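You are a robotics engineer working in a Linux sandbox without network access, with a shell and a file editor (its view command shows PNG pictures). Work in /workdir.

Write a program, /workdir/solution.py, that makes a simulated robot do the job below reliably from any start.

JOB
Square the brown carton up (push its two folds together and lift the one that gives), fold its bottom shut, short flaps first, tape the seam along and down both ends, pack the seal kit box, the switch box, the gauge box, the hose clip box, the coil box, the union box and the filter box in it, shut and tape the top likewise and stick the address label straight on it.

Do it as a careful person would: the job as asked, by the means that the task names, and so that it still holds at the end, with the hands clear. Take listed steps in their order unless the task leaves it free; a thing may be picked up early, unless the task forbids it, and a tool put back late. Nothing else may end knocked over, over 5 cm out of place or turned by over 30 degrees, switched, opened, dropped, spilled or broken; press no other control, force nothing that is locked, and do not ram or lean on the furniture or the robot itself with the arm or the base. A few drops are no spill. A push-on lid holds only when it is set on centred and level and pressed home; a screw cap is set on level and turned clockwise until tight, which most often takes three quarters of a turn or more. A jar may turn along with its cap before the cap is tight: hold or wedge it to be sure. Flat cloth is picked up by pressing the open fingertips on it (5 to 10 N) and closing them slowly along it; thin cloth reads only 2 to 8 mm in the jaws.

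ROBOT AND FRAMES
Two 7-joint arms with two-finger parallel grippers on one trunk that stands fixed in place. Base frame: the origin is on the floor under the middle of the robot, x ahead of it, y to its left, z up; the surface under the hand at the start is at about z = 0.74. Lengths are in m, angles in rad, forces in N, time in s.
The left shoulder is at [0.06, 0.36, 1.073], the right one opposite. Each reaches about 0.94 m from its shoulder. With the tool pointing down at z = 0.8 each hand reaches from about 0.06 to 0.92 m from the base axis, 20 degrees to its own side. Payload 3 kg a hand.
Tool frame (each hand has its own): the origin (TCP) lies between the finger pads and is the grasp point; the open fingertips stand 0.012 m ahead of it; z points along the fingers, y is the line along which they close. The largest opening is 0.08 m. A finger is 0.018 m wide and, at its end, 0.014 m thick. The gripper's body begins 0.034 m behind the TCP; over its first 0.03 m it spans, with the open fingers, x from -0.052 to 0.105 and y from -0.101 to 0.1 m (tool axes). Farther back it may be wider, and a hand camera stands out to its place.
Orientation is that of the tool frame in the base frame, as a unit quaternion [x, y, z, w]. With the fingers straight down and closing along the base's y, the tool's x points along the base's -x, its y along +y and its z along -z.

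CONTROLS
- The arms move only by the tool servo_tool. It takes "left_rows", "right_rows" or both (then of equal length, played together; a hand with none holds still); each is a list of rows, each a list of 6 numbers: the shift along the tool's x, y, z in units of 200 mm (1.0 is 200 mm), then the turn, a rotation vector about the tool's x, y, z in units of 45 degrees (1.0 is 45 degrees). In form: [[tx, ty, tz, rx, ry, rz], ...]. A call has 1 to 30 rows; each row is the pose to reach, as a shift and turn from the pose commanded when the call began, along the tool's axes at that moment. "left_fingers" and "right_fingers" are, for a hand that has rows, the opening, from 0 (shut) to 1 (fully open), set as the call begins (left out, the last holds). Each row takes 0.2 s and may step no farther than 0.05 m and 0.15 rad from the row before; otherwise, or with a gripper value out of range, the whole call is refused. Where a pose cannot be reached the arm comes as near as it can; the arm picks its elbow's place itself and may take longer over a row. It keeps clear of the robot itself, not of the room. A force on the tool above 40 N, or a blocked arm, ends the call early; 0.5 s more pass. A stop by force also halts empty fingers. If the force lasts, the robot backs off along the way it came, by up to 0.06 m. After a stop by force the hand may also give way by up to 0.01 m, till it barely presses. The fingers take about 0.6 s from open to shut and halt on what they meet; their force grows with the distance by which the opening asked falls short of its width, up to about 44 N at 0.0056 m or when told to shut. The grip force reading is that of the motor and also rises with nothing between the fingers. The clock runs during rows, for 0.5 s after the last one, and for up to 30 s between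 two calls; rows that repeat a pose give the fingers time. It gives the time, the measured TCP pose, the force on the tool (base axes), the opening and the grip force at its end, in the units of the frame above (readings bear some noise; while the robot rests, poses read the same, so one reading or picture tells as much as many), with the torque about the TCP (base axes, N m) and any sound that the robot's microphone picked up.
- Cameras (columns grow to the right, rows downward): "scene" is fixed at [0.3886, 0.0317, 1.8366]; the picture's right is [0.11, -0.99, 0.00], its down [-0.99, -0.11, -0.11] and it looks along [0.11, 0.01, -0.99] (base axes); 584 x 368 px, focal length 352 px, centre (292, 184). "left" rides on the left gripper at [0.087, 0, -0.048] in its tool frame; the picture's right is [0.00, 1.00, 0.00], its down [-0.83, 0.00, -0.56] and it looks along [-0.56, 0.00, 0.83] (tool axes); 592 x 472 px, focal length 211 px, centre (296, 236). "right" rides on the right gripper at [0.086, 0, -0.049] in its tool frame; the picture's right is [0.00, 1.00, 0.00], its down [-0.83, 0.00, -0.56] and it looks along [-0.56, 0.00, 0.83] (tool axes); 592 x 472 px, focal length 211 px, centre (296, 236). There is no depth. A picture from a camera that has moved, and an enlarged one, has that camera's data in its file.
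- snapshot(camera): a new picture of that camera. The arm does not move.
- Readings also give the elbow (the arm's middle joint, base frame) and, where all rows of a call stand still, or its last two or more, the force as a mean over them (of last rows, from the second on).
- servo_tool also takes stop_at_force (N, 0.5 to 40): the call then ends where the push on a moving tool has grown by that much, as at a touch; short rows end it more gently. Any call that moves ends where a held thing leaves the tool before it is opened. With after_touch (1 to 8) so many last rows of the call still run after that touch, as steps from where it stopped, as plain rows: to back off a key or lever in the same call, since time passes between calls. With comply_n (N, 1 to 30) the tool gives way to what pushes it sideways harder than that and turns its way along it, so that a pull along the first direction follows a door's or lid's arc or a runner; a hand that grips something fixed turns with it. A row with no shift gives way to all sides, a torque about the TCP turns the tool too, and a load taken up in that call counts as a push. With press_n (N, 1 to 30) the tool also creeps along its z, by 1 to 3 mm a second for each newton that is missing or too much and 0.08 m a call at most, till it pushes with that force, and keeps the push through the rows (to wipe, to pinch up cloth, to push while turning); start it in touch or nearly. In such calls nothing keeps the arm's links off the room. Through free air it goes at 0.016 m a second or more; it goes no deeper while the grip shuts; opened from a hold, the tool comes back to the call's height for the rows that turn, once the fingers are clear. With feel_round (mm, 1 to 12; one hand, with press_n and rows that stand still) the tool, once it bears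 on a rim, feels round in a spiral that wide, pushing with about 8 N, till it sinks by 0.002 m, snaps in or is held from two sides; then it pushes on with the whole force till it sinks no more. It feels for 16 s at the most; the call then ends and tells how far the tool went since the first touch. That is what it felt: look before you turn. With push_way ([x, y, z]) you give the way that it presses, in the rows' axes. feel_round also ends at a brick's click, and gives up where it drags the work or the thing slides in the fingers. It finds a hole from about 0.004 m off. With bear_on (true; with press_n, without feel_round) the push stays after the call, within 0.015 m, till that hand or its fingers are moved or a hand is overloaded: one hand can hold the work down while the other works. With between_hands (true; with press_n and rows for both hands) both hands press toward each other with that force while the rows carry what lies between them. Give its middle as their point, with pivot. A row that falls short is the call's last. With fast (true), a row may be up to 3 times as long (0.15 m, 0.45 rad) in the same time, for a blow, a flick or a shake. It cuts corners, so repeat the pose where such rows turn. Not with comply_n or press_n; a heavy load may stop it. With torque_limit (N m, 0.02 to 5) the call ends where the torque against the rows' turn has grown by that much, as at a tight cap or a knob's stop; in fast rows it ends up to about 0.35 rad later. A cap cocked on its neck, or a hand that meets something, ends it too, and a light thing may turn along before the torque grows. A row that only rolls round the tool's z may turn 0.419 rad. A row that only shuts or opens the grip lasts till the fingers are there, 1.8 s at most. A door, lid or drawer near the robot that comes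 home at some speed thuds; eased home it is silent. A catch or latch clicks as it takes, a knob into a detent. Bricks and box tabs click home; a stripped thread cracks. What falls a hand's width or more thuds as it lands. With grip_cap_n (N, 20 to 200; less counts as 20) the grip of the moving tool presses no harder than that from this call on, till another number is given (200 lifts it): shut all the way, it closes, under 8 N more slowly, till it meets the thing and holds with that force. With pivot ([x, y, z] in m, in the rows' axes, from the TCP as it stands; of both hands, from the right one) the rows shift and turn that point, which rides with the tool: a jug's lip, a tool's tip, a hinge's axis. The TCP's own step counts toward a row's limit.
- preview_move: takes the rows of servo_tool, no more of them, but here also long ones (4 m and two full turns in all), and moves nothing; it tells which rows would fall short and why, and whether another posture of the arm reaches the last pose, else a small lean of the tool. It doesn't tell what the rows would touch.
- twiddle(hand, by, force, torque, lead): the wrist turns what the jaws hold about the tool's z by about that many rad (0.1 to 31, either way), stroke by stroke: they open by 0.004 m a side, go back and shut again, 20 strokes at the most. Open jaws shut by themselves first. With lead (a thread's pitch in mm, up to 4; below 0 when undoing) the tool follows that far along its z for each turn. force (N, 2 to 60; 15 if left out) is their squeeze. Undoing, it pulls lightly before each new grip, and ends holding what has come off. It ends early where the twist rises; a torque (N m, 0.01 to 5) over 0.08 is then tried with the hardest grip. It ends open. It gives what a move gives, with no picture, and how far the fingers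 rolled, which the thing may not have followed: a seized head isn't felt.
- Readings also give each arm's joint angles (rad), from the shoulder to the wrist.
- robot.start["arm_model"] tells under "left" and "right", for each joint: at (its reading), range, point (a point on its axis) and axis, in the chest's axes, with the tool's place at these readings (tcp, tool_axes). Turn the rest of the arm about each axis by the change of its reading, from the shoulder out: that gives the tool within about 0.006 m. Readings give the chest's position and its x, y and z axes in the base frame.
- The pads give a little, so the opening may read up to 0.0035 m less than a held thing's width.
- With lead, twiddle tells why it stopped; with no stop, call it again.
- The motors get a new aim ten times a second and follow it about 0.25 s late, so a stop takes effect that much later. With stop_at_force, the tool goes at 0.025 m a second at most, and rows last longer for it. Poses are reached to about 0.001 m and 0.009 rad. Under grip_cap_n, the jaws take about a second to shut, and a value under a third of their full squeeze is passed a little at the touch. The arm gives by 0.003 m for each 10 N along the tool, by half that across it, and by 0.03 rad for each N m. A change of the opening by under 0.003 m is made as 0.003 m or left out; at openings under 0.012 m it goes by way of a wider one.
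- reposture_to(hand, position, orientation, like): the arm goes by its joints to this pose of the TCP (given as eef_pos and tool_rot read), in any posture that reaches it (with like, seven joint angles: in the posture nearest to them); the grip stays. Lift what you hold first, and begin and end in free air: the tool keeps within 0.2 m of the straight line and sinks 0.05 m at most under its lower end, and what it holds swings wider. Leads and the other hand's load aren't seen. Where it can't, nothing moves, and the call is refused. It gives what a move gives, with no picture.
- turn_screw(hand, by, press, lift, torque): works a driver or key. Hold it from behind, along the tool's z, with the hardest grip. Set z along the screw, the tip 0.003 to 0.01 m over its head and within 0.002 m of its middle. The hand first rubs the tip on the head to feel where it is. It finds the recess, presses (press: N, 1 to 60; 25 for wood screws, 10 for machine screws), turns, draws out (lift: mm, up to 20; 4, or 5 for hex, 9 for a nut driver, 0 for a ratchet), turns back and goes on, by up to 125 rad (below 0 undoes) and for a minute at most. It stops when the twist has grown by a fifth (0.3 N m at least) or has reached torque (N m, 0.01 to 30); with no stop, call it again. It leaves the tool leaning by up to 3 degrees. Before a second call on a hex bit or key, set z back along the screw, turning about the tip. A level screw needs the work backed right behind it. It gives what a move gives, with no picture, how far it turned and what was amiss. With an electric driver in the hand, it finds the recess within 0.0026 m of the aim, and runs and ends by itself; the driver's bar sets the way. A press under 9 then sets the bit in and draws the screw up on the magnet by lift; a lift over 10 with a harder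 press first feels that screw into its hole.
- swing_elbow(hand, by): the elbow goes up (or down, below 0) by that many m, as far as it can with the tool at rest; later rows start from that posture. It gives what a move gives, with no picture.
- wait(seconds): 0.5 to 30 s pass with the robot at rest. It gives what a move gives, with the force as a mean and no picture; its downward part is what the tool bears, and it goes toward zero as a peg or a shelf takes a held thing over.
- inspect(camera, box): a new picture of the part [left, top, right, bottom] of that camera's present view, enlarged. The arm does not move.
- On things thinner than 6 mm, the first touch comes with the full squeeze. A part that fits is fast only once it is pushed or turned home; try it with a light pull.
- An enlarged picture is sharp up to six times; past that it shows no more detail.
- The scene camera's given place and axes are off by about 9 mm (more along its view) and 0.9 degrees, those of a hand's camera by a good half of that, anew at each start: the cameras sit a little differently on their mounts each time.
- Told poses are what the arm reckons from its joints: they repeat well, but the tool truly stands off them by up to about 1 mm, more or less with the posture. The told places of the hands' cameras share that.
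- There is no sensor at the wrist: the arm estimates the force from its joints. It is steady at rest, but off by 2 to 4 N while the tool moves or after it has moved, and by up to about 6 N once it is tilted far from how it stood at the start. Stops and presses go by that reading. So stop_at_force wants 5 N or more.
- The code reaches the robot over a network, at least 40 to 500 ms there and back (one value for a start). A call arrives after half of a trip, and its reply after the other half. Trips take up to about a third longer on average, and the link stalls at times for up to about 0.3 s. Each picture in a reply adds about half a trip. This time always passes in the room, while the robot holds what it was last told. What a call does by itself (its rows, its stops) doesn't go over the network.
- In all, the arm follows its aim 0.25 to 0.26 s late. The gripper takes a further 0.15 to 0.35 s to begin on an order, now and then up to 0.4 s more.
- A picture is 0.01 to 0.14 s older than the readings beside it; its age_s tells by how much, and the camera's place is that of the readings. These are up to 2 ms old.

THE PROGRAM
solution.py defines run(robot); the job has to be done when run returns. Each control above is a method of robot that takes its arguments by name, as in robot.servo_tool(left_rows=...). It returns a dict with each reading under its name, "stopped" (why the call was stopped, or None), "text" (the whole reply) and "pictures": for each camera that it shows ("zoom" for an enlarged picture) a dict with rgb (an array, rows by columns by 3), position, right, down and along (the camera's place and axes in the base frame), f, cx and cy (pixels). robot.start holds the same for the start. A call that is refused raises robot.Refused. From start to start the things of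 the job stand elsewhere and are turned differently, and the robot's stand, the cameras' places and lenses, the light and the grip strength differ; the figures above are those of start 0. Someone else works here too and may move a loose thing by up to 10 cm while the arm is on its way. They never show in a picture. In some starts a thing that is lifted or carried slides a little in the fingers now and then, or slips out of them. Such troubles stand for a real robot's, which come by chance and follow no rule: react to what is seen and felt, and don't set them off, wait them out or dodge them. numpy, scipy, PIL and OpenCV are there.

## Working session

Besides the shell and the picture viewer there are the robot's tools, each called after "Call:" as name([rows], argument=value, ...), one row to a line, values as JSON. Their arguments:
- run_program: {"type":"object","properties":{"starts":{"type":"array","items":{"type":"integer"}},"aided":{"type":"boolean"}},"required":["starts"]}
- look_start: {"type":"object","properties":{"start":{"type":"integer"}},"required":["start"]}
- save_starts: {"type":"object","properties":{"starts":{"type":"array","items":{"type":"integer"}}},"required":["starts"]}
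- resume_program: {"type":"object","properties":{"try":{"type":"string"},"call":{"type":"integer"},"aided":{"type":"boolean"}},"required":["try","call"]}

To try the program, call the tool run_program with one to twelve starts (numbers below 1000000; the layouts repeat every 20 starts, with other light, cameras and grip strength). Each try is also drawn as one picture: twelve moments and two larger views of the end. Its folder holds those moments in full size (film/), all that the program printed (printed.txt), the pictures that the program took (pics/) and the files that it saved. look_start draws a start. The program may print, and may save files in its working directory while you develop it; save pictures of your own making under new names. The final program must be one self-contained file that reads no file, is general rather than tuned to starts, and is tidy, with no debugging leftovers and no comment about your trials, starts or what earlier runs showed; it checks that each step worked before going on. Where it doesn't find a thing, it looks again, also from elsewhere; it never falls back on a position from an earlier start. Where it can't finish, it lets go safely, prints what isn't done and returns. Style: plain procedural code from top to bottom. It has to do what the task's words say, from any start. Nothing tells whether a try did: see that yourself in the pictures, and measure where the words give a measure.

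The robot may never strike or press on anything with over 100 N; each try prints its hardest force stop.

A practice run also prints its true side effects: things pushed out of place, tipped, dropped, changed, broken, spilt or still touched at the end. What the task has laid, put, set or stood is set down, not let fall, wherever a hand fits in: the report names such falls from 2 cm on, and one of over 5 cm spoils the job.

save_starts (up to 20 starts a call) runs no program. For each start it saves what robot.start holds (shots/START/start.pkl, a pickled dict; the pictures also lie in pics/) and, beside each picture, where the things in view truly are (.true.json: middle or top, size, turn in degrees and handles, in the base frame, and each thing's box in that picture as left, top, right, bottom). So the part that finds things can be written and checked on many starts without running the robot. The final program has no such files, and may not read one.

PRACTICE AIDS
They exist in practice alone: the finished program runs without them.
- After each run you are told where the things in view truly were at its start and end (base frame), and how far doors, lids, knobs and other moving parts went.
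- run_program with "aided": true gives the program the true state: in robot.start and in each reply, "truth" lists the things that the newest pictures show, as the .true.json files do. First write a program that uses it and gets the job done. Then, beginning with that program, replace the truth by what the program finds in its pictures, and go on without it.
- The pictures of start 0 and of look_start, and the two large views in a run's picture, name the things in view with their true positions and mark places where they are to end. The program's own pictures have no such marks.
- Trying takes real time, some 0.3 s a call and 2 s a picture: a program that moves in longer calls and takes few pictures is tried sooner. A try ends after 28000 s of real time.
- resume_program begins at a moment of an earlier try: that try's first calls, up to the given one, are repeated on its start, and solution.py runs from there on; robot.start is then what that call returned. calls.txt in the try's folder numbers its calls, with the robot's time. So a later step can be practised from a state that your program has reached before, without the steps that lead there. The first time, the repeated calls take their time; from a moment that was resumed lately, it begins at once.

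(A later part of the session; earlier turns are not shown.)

```bash
cd /workdir && cat src/d1_fit.py src/d2_see.py
```

```text
# ---------------------------------------------------------------- pictures

# Hue, its spread and the least saturation, once the table's grey has been made neutral.
COLOURS = {"card": (30, 6, 0.27), "tape": (29, 7, 0.57), "orange": (21, 6, 0.55), "purple": (267, 22, 0.2),
           "red": (0, 12, 0.4), "blue": (220, 16, 0.38), "green": (125, 35, 0.22), "yellow": (49, 9, 0.5)}


def project(view, points):
    local = carry(view["back"], points)
    return view["f"] * local[..., :2] / np.maximum(local[..., 2:], 0.02) + view["centre"]


def on_level(view, pixel, height):
    """The point at a given height that a pixel shows."""
    camera = np.linalg.inv(view["back"])
    ray = camera[:3, :3] @ np.r_[(pixel - view["centre"]) / view["f"], 1]
    return camera[:3, 3] + ray * (height - camera[2, 3]) / min(ray[2], -0.01)


def sample(image, pixels):
    """The picture's values at an array of pixels, and 0 outside it."""
    pixels = np.atleast_3d(pixels).astype(np.float32)
    return cv2.remap(image, pixels, None, cv2.INTER_LINEAR, borderValue=0)


def silhouette(view, parts):
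    """A mask of what convex parts, each given by its corners, cover in a picture."""
    mask = np.zeros(view["rgb"].shape[:2], np.uint8)
    for part in parts:
        corners = np.clip(16 * project(view, part), -1e6, 1e6).astype(np.int32)
        cv2.fillConvexPoly(mask, cv2.convexHull(corners), 1, cv2.LINE_8, 4)
    return mask


def table_grey(rgb):
    pixels = rgb[120:280, 100:500].reshape(-1, 3)
    grey = pixels[pixels.min(axis=1) > 0.7 * pixels.max(axis=1)]
    return np.median(grey[grey.sum(axis=1) <= np.percentile(grey.sum(axis=1), 60)], axis=0)


def look(hand):
    """A picture from a hand's camera, with its colours balanced and the hand itself masked out."""
    picture = call("snapshot", camera=hand)["pictures"][hand]
    rgb = cv2.GaussianBlur(picture["rgb"].astype(np.float32), (0, 0), 0.7)
    if hand not in state["greys"]:
        state["greys"][hand] = table_grey(rgb)
    camera = tool(picture["position"], picture["along"], picture["right"]) @ state["mounts"][hand]
    view = {"hand": hand, "back": np.linalg.inv(camera), "f": picture["f"], "maps": {},
            "centre": np.array([picture["cx"], picture["cy"]]) - 0.5, "rgb": rgb / state["greys"][hand]}
    view["hsv"] = cv2.cvtColor(view["rgb"], cv2.COLOR_RGB2HSV)
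    fingers = [[[x, side * (opening(hand) / 2 + y), z] for x in (-0.016, 0.017)
                for y, z in ((-0.006, 0.018), (0.021, 0.018), (-0.004, -0.04), (0.05, -0.04))] for side in (1, -1)]
    view["free"] = 1.0 - silhouette(view, carry(pose_of(hand), fingers)).astype(np.float32)
    view["free"][int(picture["cy"] + 0.6 * picture["f"]):] = 0
    return view


def likeness(view, colours):
    """For each pixel, from 1 (has one of these colours) to -1 (has none); 0 where the hand hides it."""
    if colours not in view["maps"]:
        hue, saturation, value = cv2.split(view["hsv"])
        margins = []
        for colour in colours.split():
            if colour in COLOURS:
                middle, spread, least = COLOURS[colour]
                margins.append(np.minimum(3 - 3 * np.abs(wrap(hue - middle)) / spread, 20 * (saturation - least)))
            else:
                bright = {"white": 4 * (value - 1.5), "dark": 5 * (1.5 - value), "grey": 1}[colour]
                margins.append(np.minimum(20 * (0.2 - saturation), bright))
        view["maps"][colours] = (np.clip(np.max(margins, axis=0), -1, 1) * view["free"]).astype(np.float32)
    return view["maps"][colours]


def blobs(view, colours, height, depth):
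    """The middles of the larger patches of a colour, taken to lie at a height over the table's front part."""
    region = cuboid(np.eye(4), (state["edge"] - 0.03, -0.85, height), (depth, state["side"] + 0.03, height))
    mask = (likeness(view, colours) > 0) * silhouette(view, [region])
    _, _, stats, middles = cv2.connectedComponentsWithStats(cv2.morphologyEx(mask, cv2.MORPH_CLOSE, np.ones((3, 3))))
    found = []
    for index in np.argsort(-stats[:, 4]):
        point = on_level(view, middles[index], height)
        span = stats[index, 2:4].max() * carry(view["back"], point)[2] / view["f"]
        if index and stats[index, 4] > 25 and 0.015 < span < 0.22:
            found.append(point[:2])
    return found[:8]


# ---------------------------------------------------------------- fitting shapes to pictures
# A model turns a list of values, and the view it is wanted for, into convex parts.

def overlap(model, values, views, colours):
    total = 0.0
    for view in views:
        mask = silhouette(view, model(values, view))
        total += cv2.mean(likeness(view, colours), mask)[0] * cv2.countNonZero(mask)
    return total


def search(model, starts, strides, views, colours):
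    """From the best of some starting values, step toward those whose outline covers most of the colour."""
    best, values = max(((overlap(model, start, views, colours), np.array(start, float)) for start in starts),
                       key=lambda pair: pair[0])
    moves = [sign * row for row in np.diag(strides) if row.any() for sign in (1, -1)]
    for scale in (1, 0.5, 0.25, 0.12):
        for _ in range(12):
            before = best
            for step in moves:
                score = overlap(model, values + scale * step, views, colours)
                if score > best:
                    best, values = score, values + scale * step
            if best == before:
                break
    return values


def outline(view, parts):
    """Places along the outline of the parts: weights on their corners, and outward directions in the picture."""
    corners = [project(view, part).astype(np.float32) for part in parts]
    first = np.cumsum([0] + [len(part) for part in parts])
    hulls = [cv2.convexHull(points, returnPoints=False)[:, 0] for points in corners]
    pixels, weights, normals = np.vstack(corners), [], []
    for offset, hull in zip(first, hulls):
        for start, end in zip(offset + hull, offset + np.roll(hull, -1)):
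            side = pixels[end] - pixels[start]
            count = int(min(np.linalg.norm(side) / 3, 60))
            row = np.zeros((count, len(pixels)))
            row[:, end] = (np.arange(count) + 0.5) / max(count, 1)
            row[:, start] = 1 - row[:, end]
            weights.append(row)
            normals += [unit([side[1], -side[0]])] * count if count else []
    weights, normals = np.vstack(weights), np.reshape(normals, (-1, 2))
    places, keep = project(view, weights @ np.vstack(parts)), np.ones(len(weights), bool)
    for points, hull in zip(corners, hulls):
        sides = np.roll(points[hull], -1, axis=0) - points[hull]
        for beyond in (0.2, 3):
            offsets = (places + beyond * normals)[:, None] - points[hull]
            keep &= (sides[:, 0] * offsets[..., 1] - sides[:, 1] * offsets[..., 0] <= 0).any(axis=1)
    return weights[keep], normals[keep]


def match_edges(view, parts, colours, reach):
    """For the places on an outline, the nearest sharp edge where the colour ends; and how many could be seen."""
    weights, normals = outline(view, parts)
    if not len(weights):
        return weights, normals, normals, 0
    offsets = np.arange(-reach - 3, reach + 3.1, 0.5)
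    places = project(view, weights @ np.vstack(parts))
    rays = places[:, None] + offsets[:, None] * normals[:, None]
    rgb, like = sample(view["rgb"], rays), sample(likeness(view, colours), rays)
    slope = np.linalg.norm(rgb[:, 2:] - rgb[:, :-2], axis=2)
    left, here, right = slope[:, 4:-6], slope[:, 5:-5], slope[:, 6:-4]
    fitting = (like[:, :-12] + like[:, 2:-10] > 0.3) & (like[:, 12:] < -0.3) & (here >= left) & (here > right)
    strength = np.where(fitting, here / (1 + (offsets[6:-6] / reach) ** 2), 0)
    rows, best = np.arange(len(weights)), strength.argmax(axis=1)
    left, here, right = left[rows, best], here[rows, best], right[rows, best]
    distance = offsets[6:-6][best] + 0.25 * (right - left) / np.maximum(2 * here - left - right, 1e-6)
    seen = sample(view["free"], rays).min(axis=1) > 0.9
    found = seen & (strength[rows, best] > 0.04)
    return weights[found], normals[found], (places + distance[:, None] * normals)[found], seen.sum()


def edge_misses(view, parts, weights, normals, edges):
    return ((project(view, weights @ np.vstack(parts)) - edges) * normals).sum(axis=1)


def edge_share(views, parts, colours):
    """The share of the outline that lies on an edge of the colour."""
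    hits, seen = 0, 0
    for view in views:
        *match, count = match_edges(view, parts, colours, 2)
        hits, seen = hits + (np.abs(edge_misses(view, parts, *match)) < 1.4).sum(), seen + count
    return hits / max(seen, 20)


def refine(model, values, spreads, views, colours, reaches=(4, 2)):
    """Fit the values to the edges in the pictures; each value is expected within about its spread."""
    def misses(change):
        return np.concatenate([0.5 * change] + [edge_misses(view, model(values + spreads * change, view), *match[:3])
                                                for view, match in zip(views, matches)])

    values, spreads, change = np.array(values, float), np.array(spreads, float), np.zeros(len(values))
    for reach in reaches:
        matches = [match_edges(view, model(values + spreads * change, view), colours, reach) for view in views]
        change = least_squares(misses, change, loss="soft_l1", f_scale=0.4, max_nfev=15).x
    values = values + spreads * change
    return values, edge_share(views, model(values, views[0]), colours)


# ---------------------------------------------------------------- the shapes of the things

def cuboid(pose, low, high):
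    return carry(pose, [[x, y, z] for x in (low[0], high[0]) for y in (low[1], high[1]) for z in (low[2], high[2])])


def disc(pose, middle, radius, heights):
    return carry(pose, [[middle[0] + radius * cos(angle), middle[1] + radius * sin(angle), z]
                        for angle in range(0, 360, 18) for z in heights])


def carton_shape(lie, values):
    """Walls and flaps, from x, y, yaw, the angle between the walls, and the angles of the four upper flaps."""
    x, y, yaw, rack, *flaps = values
    side = 0.085 * np.array([cos(rack), sin(rack), 0])
    body = ground(x, y, yaw) @ {
        "lying": tool([0, -side[0], TABLE + CARD + side[1]], -X, -Y),
        "bottom up": shift(0, 0, BOTTOM_RIM - 0.0505),
        "on end": tool([0, 0, TABLE + HALF_LONG + CARD], -X, Z) @ turn(Z, 90 - rack),
        "upright": shift(0, 0, TOP_RIM - 0.0505)}[lie]
    parts = []
    for index, flap in enumerate(flaps):
        sign, long = 1 - 2 * (index % 2), index > 1
        middle, half, rim = (side, HALF_LONG, 0.0505) if long else (HALF_LONG * X, 0.085, 0.047)
        wall = body @ shift(*(sign * middle)) @ turn(Z, 90 - 90 * sign + (0 if long else rack - 180))
        parts.append(cuboid(wall, (-half, 0, -rim), (half, CARD, rim)))
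        for end, angle in ((1, flap), (-1, 0 if lie in ("lying", "bottom up") else 90)):
            hinge = wall @ shift(0, CARD / 2, end * rim) @ turn(X, end * min(angle, 90))
            parts.append(cuboid(hinge, (SLOT - half, -CARD / 2, 0), (half - SLOT, CARD / 2, end * (0.0855 if long else 0.0845))))
    return parts


def box_shape(size, values, floor=TABLE):
    half = np.array(size) / 2
    return [cuboid(raised(ground(*values), floor + half[2]), -half, half)]


def gun_shape(values, view=None):
    gun = raised(ground(*values), TABLE)
    return [cuboid(gun, (-0.058, -0.011, 0.0143), (0.068, 0.011, 0.0437)), disc(gun, ROLL, ROLL_RADIUS, (0.005, 0.053))]


def label_shape(values, height):
    return box_shape((0.114, 0.076, 0.0002), values, height)


# ---------------------------------------------------------------- where to look from

def place_of(pose):
    return [pose[0, 3], pose[1, 3], yaw_of(pose)]


def overview(hand):
    """A picture from high over the hand's half of the table."""
    visit(hand, shift(0.36, 0.29 * HANDS[hand] - 0.05, TABLE + 0.45) @ turn(Y, -10) @ down(0, 0, 0))
    return look(hand)


def views_round(hand, point, yaws, height):
    """Pictures of a point on the table, one by one, from those of several sides that the arm gets to."""
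    for yaw in yaws:
        pose = ground(*point, yaw) @ down(0.086 - 0.5 * height, 0, TABLE + height)
        if plan_posture(hand, [pose])[0] > 0.05:
            with suppress(Failed):
                travel(hand, pose)
                yield look(hand)


def seek(name, finder, *sources):
    """Look for a thing in one picture after another till it is found."""
    for view in chain(*sources):
        pose = finder([view])
        if pose is not None:
            return pose
    raise Failed(f"the {name} is nowhere to be seen")


# ---------------------------------------------------------------- the table and the cameras

def calibrate():
    """Find how the cameras really sit on the hands, from pictures of the flat carton from several sides."""
    def mount(values):
        return shift(*values[:3]) @ turn(X, values[3]) @ turn(Y, values[4]) @ turn(Z, values[5])

    def flat(values, view=None):
        return carton_shape("lying", [*values[:3], FLAT_RACK, 0, 0, 0, 0])

    def as_seen(values, view):
        error = mount(values[3:9] if view["hand"] == "left" else values[9:])
        return carry(np.linalg.inv(error @ view["back"]) @ view["back"], flat(values))

    starts = [[x, y, yaw] for x in (0.4, 0.5, 0.6, 0.7) for y in (-0.2, -0.1, 0, 0.1) for yaw in (-25, 0, 25)]
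    views = [overview(hand) for hand in HANDS]
    place = search(flat, starts, (0.03, 0.03, 8), views, "card")
    middle = carry(ground(*place), [0, -0.085, 0])[:2]
    for hand, yaws in (("left", (-20, -75, -130)), ("right", (-15, 40, 90))):
        views += views_round(hand, middle, yaws, 0.3)
        views.append(overview(hand))
    values, _ = refine(as_seen, place.tolist() + [0] * 12, [0.02, 0.02, 5] + 2 * ([0.005] * 3 + [0.5] * 3),
                       views, "card", (10, 5, 2, 2))
    if min(edge_share([view], as_seen(values, view), "card") for view in views) < 0.5:
        raise Failed("the pictures of the flat carton do not agree")
    state["mounts"] = {"left": mount(values[3:9]), "right": mount(values[9:])}
    state.update(lie="lying", carton=ground(*values[:3]), rack=FLAT_RACK, flaps=np.zeros(4))


def see_table(views):
    """Find the table's front edge and left side, and the foot of the leaflet at its back."""
    xs, ys = np.arange(0.2, 1.05, 0.004), np.arange(-0.5, 0.8, 0.004)
    points = np.stack(np.meshgrid(xs, ys, [TABLE], indexing="ij"), axis=-1)[:, :, 0]
    top, white = (sum(sample(likeness(view, colours), project(view, points)) for view in views) > 0
                  for colours in ("dark card", "white"))
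    state["edge"] = xs[np.argmax(top[:, ys < 0.35].mean(axis=1) > 0.7)]
    front = (xs > state["edge"]) & (xs < state["edge"] + 0.35)
    state["side"] = ys[::-1][np.argmax(top[front].mean(axis=0)[::-1] > 0.6)]
    state["leaflet"] = xs[np.argmax((white[:, ys < 0.35].sum(axis=1) > 60) & (xs > state["edge"] + 0.3))]


# ---------------------------------------------------------------- the loose things

def find(model, groups, views, colours, least=0.55):
    """The best fit of a thing that lies on a level, from several groups of starts; None if none is good."""
    fits = [refine(model, search(model, starts, (0.008, 0.008, 8), views, colours), (0.005, 0.005, 6), views, colours)
            for starts in groups]
    values, share = max(fits, key=lambda fit: fit[1], default=(None, 0))
    return ground(*values) if share > least else None


def at_blobs(views, colours, height, depth, yaws):
    places = []
    for place in [place for view in views for place in blobs(view, colours, height, depth)]:
        if all(np.linalg.norm(place - other) > 0.02 for other in places):
            places.append(place)
    return [[[*place, yaw] for yaw in yaws] for place in places]


def find_box(name, views, near=None):
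    size, colour = BOXES[name]["size"], BOXES[name]["colour"]
    groups = [[place_of(near)]] if near is not None else at_blobs(
        views, colour, TABLE + size[2] / 2, state["leaflet"] - 0.015, range(0, 180, 20))
    return find(lambda values, view: box_shape(size, values), groups, views, colour)


def find_gun(views, near=None):
    groups = [[place_of(near)]] if near is not None else at_blobs(
        views, "blue", TABLE + 0.03, state["leaflet"], range(0, 360, 15))
    return find(gun_shape, groups, views, "blue tape")


def find_label(views, height, near=None):
    groups = [[place_of(near)]] if near is not None else at_blobs(
        views, "white", height, state["leaflet"] + 0.2, range(-90, 90, 15))
    label = find(lambda values, view: label_shape(values, height), groups, views, "white")
    return None if label is None else ground(*label[:2, 3], wrap(yaw_of(label), 180))


def still_there(name, old, new):
    if new is None or apart(old, new)[0] > 0.02 or apart(old, new)[1] > 0.25:
        raise Failed(f"the {name} is no longer where it was seen")
    return new


def box_field():
    return state["leaflet"] - 0.18, state["side"] - 0.33


def see_box(name):
    state["boxes"][name] = seek(
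        name, lambda views: find_box(name, views), map(overview, ["left"]),
        views_round("left", box_field(), (-90, -30, -150, 30), 0.36), map(overview, HANDS),
        views_round("right", (state["edge"] + 0.25, -0.35), (0, 70), 0.36), map(overview, ["right"]))


def confirm_box(name):
    old = state["boxes"][name]
    state["boxes"][name] = still_there(name, old, find_box(name, [look("left")], old))
    return state["boxes"][name]


def see_gun():
    field = state["edge"] + 0.2, state["gun"][1, 3] if "gun" in state else -0.45
    state["gun"] = seek("tape gun", find_gun, map(look, ["right"]), views_round("right", field, (0, 50, -50), 0.36),
                        map(overview, ["right"]))


def confirm_gun():
    state["gun"] = still_there("tape gun", state["gun"], find_gun([look("right")], state["gun"]))


def see_label():
    field = state["leaflet"] - 0.04, state["feeder"][1, 3] if "feeder" in state else -0.33
    state["label"] = state["feeder"] = seek("label", lambda views: find_label(views, FEEDER_TOP), map(look, ["right"]),
                                            views_round("right", field, (0, 40, -40), 0.33))


def confirm_label():
    state["label"] = still_there("label", state["label"], find_label([look("right")], FEEDER_TOP, state["label"]))


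def see_label_on_carton():
    """Whether the label lies flat on the carton's top, straight and within its edges."""
    label = find_label([look(hand) for hand in HANDS], TOP_RIM + CARD, state["carton"] @ shift(0, -0.044, 0))
    if label is None:
        return False
    state["label"], offset = label, np.linalg.inv(state["carton"]) @ label
    return abs(wrap(yaw_of(offset), 180)) < 8 and abs(offset[0, 3]) < 0.06 and abs(offset[1, 3]) < 0.054


# ---------------------------------------------------------------- the carton

def fit_carton(lie, places, views):
    """The carton's values in one lie that fit the pictures best, and the share of its outline that matches."""
    def model(values, view):
        return carton_shape(lie, values)

    racks = (FLAT_RACK, 45, 90, 130) if lie == "lying" else (90,)
    folds = [(0, 0, 0, 0)]
    if lie in ("bottom up", "upright"):
        folds += [(62, 62, 0, 0), (88, 88, 52, 52), (90, 90, 90, 90)]
    free = np.full(4, len(folds) > 1)
    found = [search(model, [[*place, rack, *fold] for place in places], [0.02, 0.02, 6] + [0] * 5, views, "card")
             for rack in racks for fold in folds]
    values = search(model, found, [0.005, 0.005, 2, 8 * (lie == "lying"), *(24 * free)], views, "card")
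    return refine(model, values, [0.005, 0.005, 2, 2, *(1 + 5 * free)], views, "card", (5, 3, 2))


def see_carton(guesses):
    """Look at the carton with both hands clear, first for the guessed lies and poses, then for any."""
    park()
    views = [look(hand) for hand in HANDS]
    fits = {lie: fit_carton(lie, [place_of(pose)], views) for lie, pose in guesses.items()}
    if max(share for _, share in fits.values()) < 0.65:
        views += [overview(hand) for hand in HANDS]
        x, y, _ = place_of(state["carton"])
        places = [(x + dx, y + dy, yaw) for dx in (-0.07, 0, 0.07) for dy in (-0.07, 0, 0.07) for yaw in range(-90, 90, 20)]
        fits = {lie: fit_carton(lie, places, views) for lie in guesses}
        park()
    lie = max(fits, key=lambda lie: fits[lie][1])
    values, share = fits[lie]
    if share < 0.5:
        raise Failed("the carton cannot be made out")
    state.update(lie=lie, carton=ground(*values[:3]), rack=values[3], flaps=np.minimum(values[4:], 90))
    return lie


def follow_carton(views):
    """Where these pictures put the carton, taken in the shape in which it was last seen."""
    def model(values, view):
        return carton_shape(state["lie"], [*values, state["rack"], *state["flaps"]])

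    old = place_of(state["carton"])
    new, share = refine(model, search(model, [old], (0.02, 0.02, 6), views, "card"), (0.004, 0.004, 2), views, "card")
    old, old_share = refine(model, old, (0.002, 0.002, 1), views, "card")
    return ground(*(new if share > old_share + 0.1 else old))


def confirm_carton(*hands):
    distance, angle = apart(state["carton"], follow_carton([look(hand) for hand in hands]))
    if distance > 0.008 or angle > 0.08:
        raise Failed("the carton is no longer where it was seen")


def see_inside(name):
    """Whether the box lies in the open carton."""
    lane, colour = BOXES[name]["stow"][0], BOXES[name]["colour"].replace("white", "grey")
    visit("left", state["carton"] @ down(0, lane * CAMERA_OFFSET, TABLE + 0.265, 90 * lane))
    view = look("left")
    state["carton"] = follow_carton([view, look("right")])
    inside = silhouette(view, [cuboid(state["carton"], (-0.115, -0.08, TABLE + 0.005), (0.115, 0.08, TABLE + 0.07))])
    patch = cv2.morphologyEx((likeness(view, colour) > 0) * inside, cv2.MORPH_CLOSE, np.ones((3, 3)))
    return cv2.morphologyEx(patch, cv2.MORPH_OPEN, np.ones((9, 9))).sum() > 250


def see_tape(rim):
    """Whether tape, richer in colour than the card beside it, lies along the seam and down both ends."""
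    carton, top = state["carton"], rim + CARD
    views = [look(hand) for hand in HANDS]
    views += islice(views_round("left", carry(carton, [0.12, 0, 0])[:2], (-115, -100), top - TABLE + 0.17), 1)
    park()
    strips = [(Z, [[x, y, top] for x in np.linspace(-0.105, 0.105, 15)]) for y in (-0.007, 0.007)]
    strips += [(end * X, [[end * (HALF_LONG + CARD), 0, top - z] for z in np.linspace(0.012, 0.032, 6)]) for end in (1, -1)]
    for normal, points in strips:
        richer = np.zeros(len(points))
        for view in views:
            facing = unit(carry(np.linalg.inv(view["back"] @ carton), [0, 0, 0]) - points[0]) @ normal
            left, middle, right = (sample(view["hsv"][..., 1] * view["free"],
                                          project(view, carry(carton, np.add(points, y * Y)))[None])[0] for y in (0.055, 0, -0.055))
            if facing > 0.15:
                richer = np.maximum(richer, middle - np.maximum(np.maximum(left, right), 0.38))
        if (richer > 0.1).mean() < 0.8:
            return False
    return True
```

```bash
cd /workdir && cat dev/build.py dev/log.py dev/v.py dev/inhand.py dev/collect.py; cat /tmp/a.py; echo ------; cat /tmp/ev.py; echo -----
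```

```text
"""build.py [final] [truth] [from=RUN:STAGE] [upto=N]"""
import sys,base64,glob,os
a=sys.argv[1:]; opt=dict(x.split('=') for x in a if '=' in x)
R=lambda f:open('/workdir/'+f).read()
parts=['src/a_base.py','src/b_const.py','src/c_steps.py']+(['dev/hooks.py'] if 'truth' in a else ['src/d1_fit.py','src/d2_see.py'])+['src/e_job.py']
s=''.join(map(R,parts))
if 'final' not in a:
    res=None
    if 'from' in opt:
        run,st=opt['from'].split(':'); f=glob.glob('/workdir/runs/%s_*/state%s.pkl'%(run,st))[0]
        import pickle; print('resume',os.path.basename(os.path.dirname(f)),'call',pickle.load(open(f,'rb'))['n'])
        res=(int(st),base64.b64encode(open(f,'rb').read()).decode())
    s+='\nRESUME=%r\nUPTO=%s\n'%(res,opt.get('upto',99))+R('dev/log.py')
    if 'extra' in opt: s+=R('dev/'+opt['extra']+'.py')
open('/workdir/solution.py','w').write(s); compile(s,'solution.py','exec')


# ================= DEV logging
import pickle, base64, traceback
DEV = dict(n=0, k=0, T={}, stage='')
np.set_printoptions(precision=3, suppress=True, linewidth=200)
_call = call
def call(control, **a):
    DEV['n'] += 1
    try:
        r = _call(control, **a)
    except Failed:
        DEV['n'] -= 1
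        print('      REFUSED', control, a.get('hand'), np.round(a.get('position', [0]), 3))
        raise
    snd = [v for k, v in r.items() if 'sound' in k and v]
    if r.get('stopped') or snd:
        print('      call %d t=%.0f %s: %s %s' % (DEV['n'], r['t'], control, (r['stopped'] or '')[:150], snd or ''), 'L', r['left_eef_pos'], r['left_ft_force'], 'R', r['right_eef_pos'], r['right_ft_force'])
    if 'fell short' in r['text'] or 'falls short' in r['text']:
        print('      call %d' % DEV['n'], [l for l in r['text'].split('\n') if 'short' in l][:2])
    for h in HANDS:
        f = np.linalg.norm(r.get(h + '_ft_force', 0))
        if f > 27: print('      call %d force %s %.0f at' % (DEV['n'], h, f), r[h + '_eef_pos'])
    if r.get('pictures'):
        for cam, pic in r['pictures'].items():
            d = {k: v for k, v in pic.items() if k != 'rgb'}
            src = a.get('camera')
            d.update(png=cv2.imencode('.png', pic['rgb'][..., ::-1])[1], truth=r.get('truth'), cam=src, zoom=cam == 'zoom', tag=DEV.get('tag'), stage=DEV['stage'], k=DEV['k'],
                     hands={h: pose_of(h) for h in HANDS}, gaps={h: opening(h) for h in HANDS}, t=state['reply']['t'], n=DEV['n'])
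            pickle.dump(d, open('v%03d_%s_%s.pkl' % (DEV['n'], DEV.get('tag'), src), 'wb'))
        DEV['T'].update({t['name']: t for t in r.get('truth') or []})
    return r

def _wrap_stage(i, name, fn):
    def stage():
        if i < DEV.get('from', 0): return
        if i > DEV.get('upto', 99): raise SystemExit
        DEV['stage'] = i
        print('== stage %d %s: call %d t=%.0f' % (i, name, DEV['n'], state['reply']['t']))
        pickle.dump(dict(n=DEV['n'], state={k: v for k, v in state.items() if k not in ('robot', 'reply')}), open('state%d.pkl' % i, 'wb'))
        fn()
    return name, stage
STAGES[:] = [_wrap_stage(i, *s) for i, s in enumerate(STAGES)]
_begin = begin
def begin(robot):
    if RESUME:
        saved = pickle.loads(base64.b64decode(RESUME[1]))
        state.update(saved['state'], robot=robot, reply=robot.start)
        state.setdefault('gun home', state['gun']); state.setdefault('feeder', state['label'])
        DEV.update(n=saved['n']); DEV['from'] = RESUME[0]
    else:
        _begin(robot)
    DEV['upto'] = UPTO
_run = run
def run(robot):
    try: _run(robot)
    except SystemExit: pass
    print('== end: call %d t=%.0f' % (DEV['n'], state['reply']['t']))
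"""offline harness: exec the sources, feed logged pictures"""
import pickle,types,time,sys,json,glob,os
os.chdir('/workdir')
for f in ('a_base','b_const','c_steps','d1_fit','d2_see','e_job'):
    if os.path.exists('src/%s.py'%f): exec(compile(open('src/%s.py'%f).read(),f,'exec'))
np.set_printoptions(precision=4,suppress=True,linewidth=190)
def reset():
    begin(types.SimpleNamespace(start=pickle.load(open('/workdir/shots/6/start.pkl','rb'))))
    state.update(greys={},mounts={h:np.eye(4) for h in HANDS},edge=0.25,side=0.6)
reset()
CUR={}
def call(control,**a):
    d=CUR['d']; return {'pictures':{d['cam']:{**d,'rgb':cv2.imdecode(d['png'],1)[...,::-1]}}}
def pose_of(h): return CUR['d']['hands'][h] if CUR else np.eye(4)
def opening(h): return CUR['d']['gaps'][h]
def load(f):
    CUR['d']=d=pickle.load(open(f,'rb')); v=look(d['cam']); v['T']={t['name']:t for t in d['truth'] or []}; v['file']=f; v['d']=d; return v
def files(run,pat='*'): return [f for f in sorted(glob.glob('runs/%s/v*_%s_*.pkl'%(run,pat))) if 'scene' not in f]
def draw(view,parts=None,colours=None,reach=3,sc=2,im=None):
    if im is None:
        im=np.clip(view['rgb'][...,::-1]*62*(0.6+0.4*view['free'][...,None]),0,255).astype(np.uint8)
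        im=cv2.resize(im,None,fx=sc,fy=sc,interpolation=cv2.INTER_CUBIC)
        cv2.putText(im,'/'.join(view['file'].split('/')[-2:])[:-4],(3,13),0,0.45,(0,255,255),1)
    if parts is not None:
        w,n=outline(view,parts)
        P=lambda p:tuple(int(x) for x in np.round((p+0.5)*sc-0.5))
        for p in project(view,w@np.vstack(parts)): cv2.circle(im,P(p),1,(0,0,255),-1)
        if colours:
            for p in match_edges(view,parts,colours,reach)[2]: cv2.circle(im,P(p),1,(0,255,0),-1)
    return im
def show(ims,cols=2,sc=1,out='/tmp/m.png'):
    w=max(i.shape[1] for i in ims);h=max(i.shape[0] for i in ims)
    W=np.zeros((h*((len(ims)+cols-1)//cols),w*cols,3),np.uint8)
    for k,i in enumerate(ims): W[(k//cols)*h:(k//cols)*h+i.shape[0],(k%cols)*w:(k%cols)*w+i.shape[1]]=i
    cv2.imwrite(out,cv2.resize(W,None,fx=sc,fy=sc,interpolation=cv2.INTER_AREA))
sys.path.insert(0,'/workdir/dev')
from layouts import things as layout_things
def replay(run):
    """make look() consume the logged pictures of a run in order"""
    global look,travel,views_round
    reset(); Q=files(run); seen=[]
    def lk(hand):
        f=Q.pop(0); v=load(f); assert v['hand']==hand,(f,hand); seen.append(v); return v
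    def vr(hand,point,yaws,height):
        out=[]
        while Q and 'viewsround' in Q[0] and hand in Q[0] and len(out)<len(yaws): out.append(lk(hand))
        return out
    look=lk; travel=lambda *a,**k:None; views_round=vr
    return seen
_look=look
def load(f):
    CUR['d']=d=pickle.load(open(f,'rb')); v=_look(d['cam']); v['T']={t['name']:t for t in d['truth'] or []}; v['file']=f; v['d']=d; return v
def calibrated(run):
    """calibrate from a run's logged views; returns the mounts"""
    reset(); F=[f for f in files(run) if any(t in f for t in ('survey','calib','overview','viewsround'))]
    F=[f for f in F if int(os.path.basename(f)[1:4])<=22]
    V=[load(f) for f in F]
    def mount(v): return shift(*v[:3])@turn(X,v[3])@turn(Y,v[4])@turn(Z,v[5])
    flat=lambda v,w=None:carton_shape('lying',[*v[:3],FLAT_RACK,0,0,0,0])
    def model(v,w):
        m=mount(v[3:9] if w['hand']=='left' else v[9:15]); return carry(np.linalg.inv(m@w['back'])@w['back'],flat(v))
    p=search(flat,[[x,y,a] for x in(.4,.5,.6,.7) for y in(-.2,-.1,0,.1) for a in(-25,0,25)],(.03,.03,8),V[:2],'card')
    v,q=refine(model,[*p]+[0]*12,[0.02,0.02,5]+2*([0.005]*3+[0.5]*3),V,'card',(10,5,2,2))
    state['mounts']={'left':mount(v[3:9]),'right':mount(v[9:])}; state['carton']=ground(*v[:3])
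    see_table([load(f) for f in F[:2]])

_move0 = move
def move(paths, **k):
    try: return _move0(paths, **k)
    finally:
        T = {t['name']: t for t in state['reply'].get('truth') or []}
        for h in paths:
            if state['reply'][h + '_grasp_force'] > 15 and opening(h) > 0.01:
                back = np.linalg.inv(pose_of(h))
                for n, t in T.items():
                    if n.endswith('box') or 'gun' in n:
                        p = carry(back, t['centre'])
                        if np.linalg.norm(p) < (0.14 if 'gun' in n else 0.045):
                            print('        inhand', DEV['n'], n, p, carry(back, t['handles'][0]) if t.get('handles') else '', 'tilt', t['tilt'], 'F', force_on(h))

def _tagged(name):
    f = globals()[name]
    def g(*a, **k):
        old = DEV.get('tag'); DEV['tag'] = name.replace('_', '')
        try: return f(*a, **k)
        finally: DEV['tag'] = old
    globals()[name] = g
for _n in ('overview', 'views_round'): _tagged(_n)
def _collect():
    DEV['tag'] = 'survey'
    survey()
    print('table', state['edge'], state['side'], state['leaflet'], 'missing', [n for n, b in {**state['boxes'], 'gun': state['gun'], 'label': state['label']}.items() if b is None])
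    for name, box in state['boxes'].items():
        if box is None: continue
        grasp = best_grasp(name, box, box_grasps(name, box), [block(shift(0.6, 0, TABLE - 0.5), 1, 1, 0.5)])
        if grasp is None: print('no grasp', name); continue
        travel('left', raised(grasp, 0.2), grasp); go('left', raised(grasp, 0.075), grip=0.07)
        DEV['tag'] = 'near' + name.split()[0]; look('left'); go('left', raised(grasp, 0.2))
    if state['gun'] is not None:
        g = gun_grasp(state['gun']); travel('right', raised(g, 0.25), g); DEV['tag'] = 'gun'; look('right'); call('wait', seconds=1); look('right')
        go('right', raised(g, 0.1), grip=0.05); DEV['tag'] = 'neargun'; look('right'); go('right', raised(g, 0.25))
    if state['label'] is not None:
        DEV['tag'] = 'label'; travel('right', state['label'] @ down(-0.08, 0, TABLE + 0.25)); look('right')
        travel('right', label_pinch(0.03, 0.08), label_pinch(0.03), label_pinch(), label_pinch(0, 0.1), wrist_over=True); DEV['tag'] = 'nearlabel'; look('right')
STAGES[:] = [('collect', _collect)]
exec(open('/workdir/dev/v.py').read())
src=open('dev/hooks.py').read(); exec(src[src.index('def truth_carton'):src.index('def see_carton')])
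calibrated('065_start6'); np.set_printoptions(precision=2,suppress=True,linewidth=190)
F=files('065_start6','carton')
for a,b in list(zip(F[::2],F[1::2]))[:13]:
    V=[load(a),load(b)]; print(V[0]['d']['n'],end=' ')
    x,y=0.5,-0.12; places=[(x+dx,y+dy,yaw) for dx in(-0.07,0,0.07) for dy in(-0.07,0,0.07) for yaw in range(-90,90,20)]
    t=time.time()
    for lie in ('lying','bottom up','on end','upright'):
        v,q=fit_carton(lie,places,V); print(lie,'%.2f'%q,v if q>0.6 else '',end=' | ')
    print('%.1fs'%(time.time()-t))
state['carton']=ground(0.5,-0.147,-20)
for f in files('065_start6','inside*'):
    if 'right' in f: continue
    w=load(f); inside=silhouette(w,[cuboid(state['carton'],(-0.115,-0.08,TABLE+0.005),(0.115,0.08,TABLE+0.07))]); o=[]
    for n in BOXES:
        patch=cv2.morphologyEx((likeness(w,BOXES[n]['colour'].replace('white','grey'))>0)*inside,cv2.MORPH_CLOSE,np.ones((3,3)))
        o.append(int(cv2.morphologyEx(patch,cv2.MORPH_OPEN,np.ones((9,9))).sum()))
    print(f[-26:],o)
------
exec(open('/workdir/dev/v.py').read())
if len(sys.argv)>1: exec(open(sys.argv[1]).read())
np.set_printoptions(precision=1,suppress=True,linewidth=190)
_refine=refine; SH=[]
def refine(*a,**k):
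    r=_refine(*a,**k); SH.append(r[1]); return r
_find=find; BEST=[]
def find(*a,**k):
    SH.clear(); r=_find(*a,**{**k,'least':0}); BEST.append(sorted(SH+[0,0])[::-1][:2]); return r
E=[];C=[]
for s in (20,22,27,29,30,32,34,37,39):
    seen=replay('070_start%d'%s); BEST.clear(); SH.clear(); t=time.time(); calibrate(); q=SH[0]
    left,right=look('left'),look('right'); see_table([left,right]); lefts=[left]+views_round('left',0,(0,),0)
    T=layout_things(s%20)
    for w in seen: T.update(w['T'])
    def err(p,c,yaw,per): return np.array([99,99,99.]) if p is None else np.r_[1000*(p[:2,3]-c[:2]),wrap(yaw_of(p)-yaw,per)]
    ce=err(state['carton'],T['brown carton']['centre'],T['brown carton']['yaw'],90); C.append(ce)
    be=np.array([err(find_box(n,lefts),T[n]['centre'],T[n]['yaw'],90) for n in BOXES]); E.append(be)
    g=T.get('blue tape gun'); gp=find_gun([right]); l=T['address label']
    print(s,'q %.2f'%q,'carton',ce,'mount',*[1000*state['mounts'][h][:3,3] for h in HANDS],'box max',np.abs(be).max(0),'mean',be.mean(0),'gun',err(gp,g['handles'][0],g['yaw'],360) if g else None,'label',err(find_label([right],FEEDER_TOP),l['centre'],l['yaw'],90),'%.0fs'%(time.time()-t))
    print('     shares',' '.join('%.2f/%.2f'%tuple(b) for b in BEST))
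E=np.vstack(E); E=E[E[:,0]<20]; print('box rms',np.sqrt((E**2).mean(0)),'carton rms',np.sqrt((np.array(C)**2).mean(0)))
-----
```

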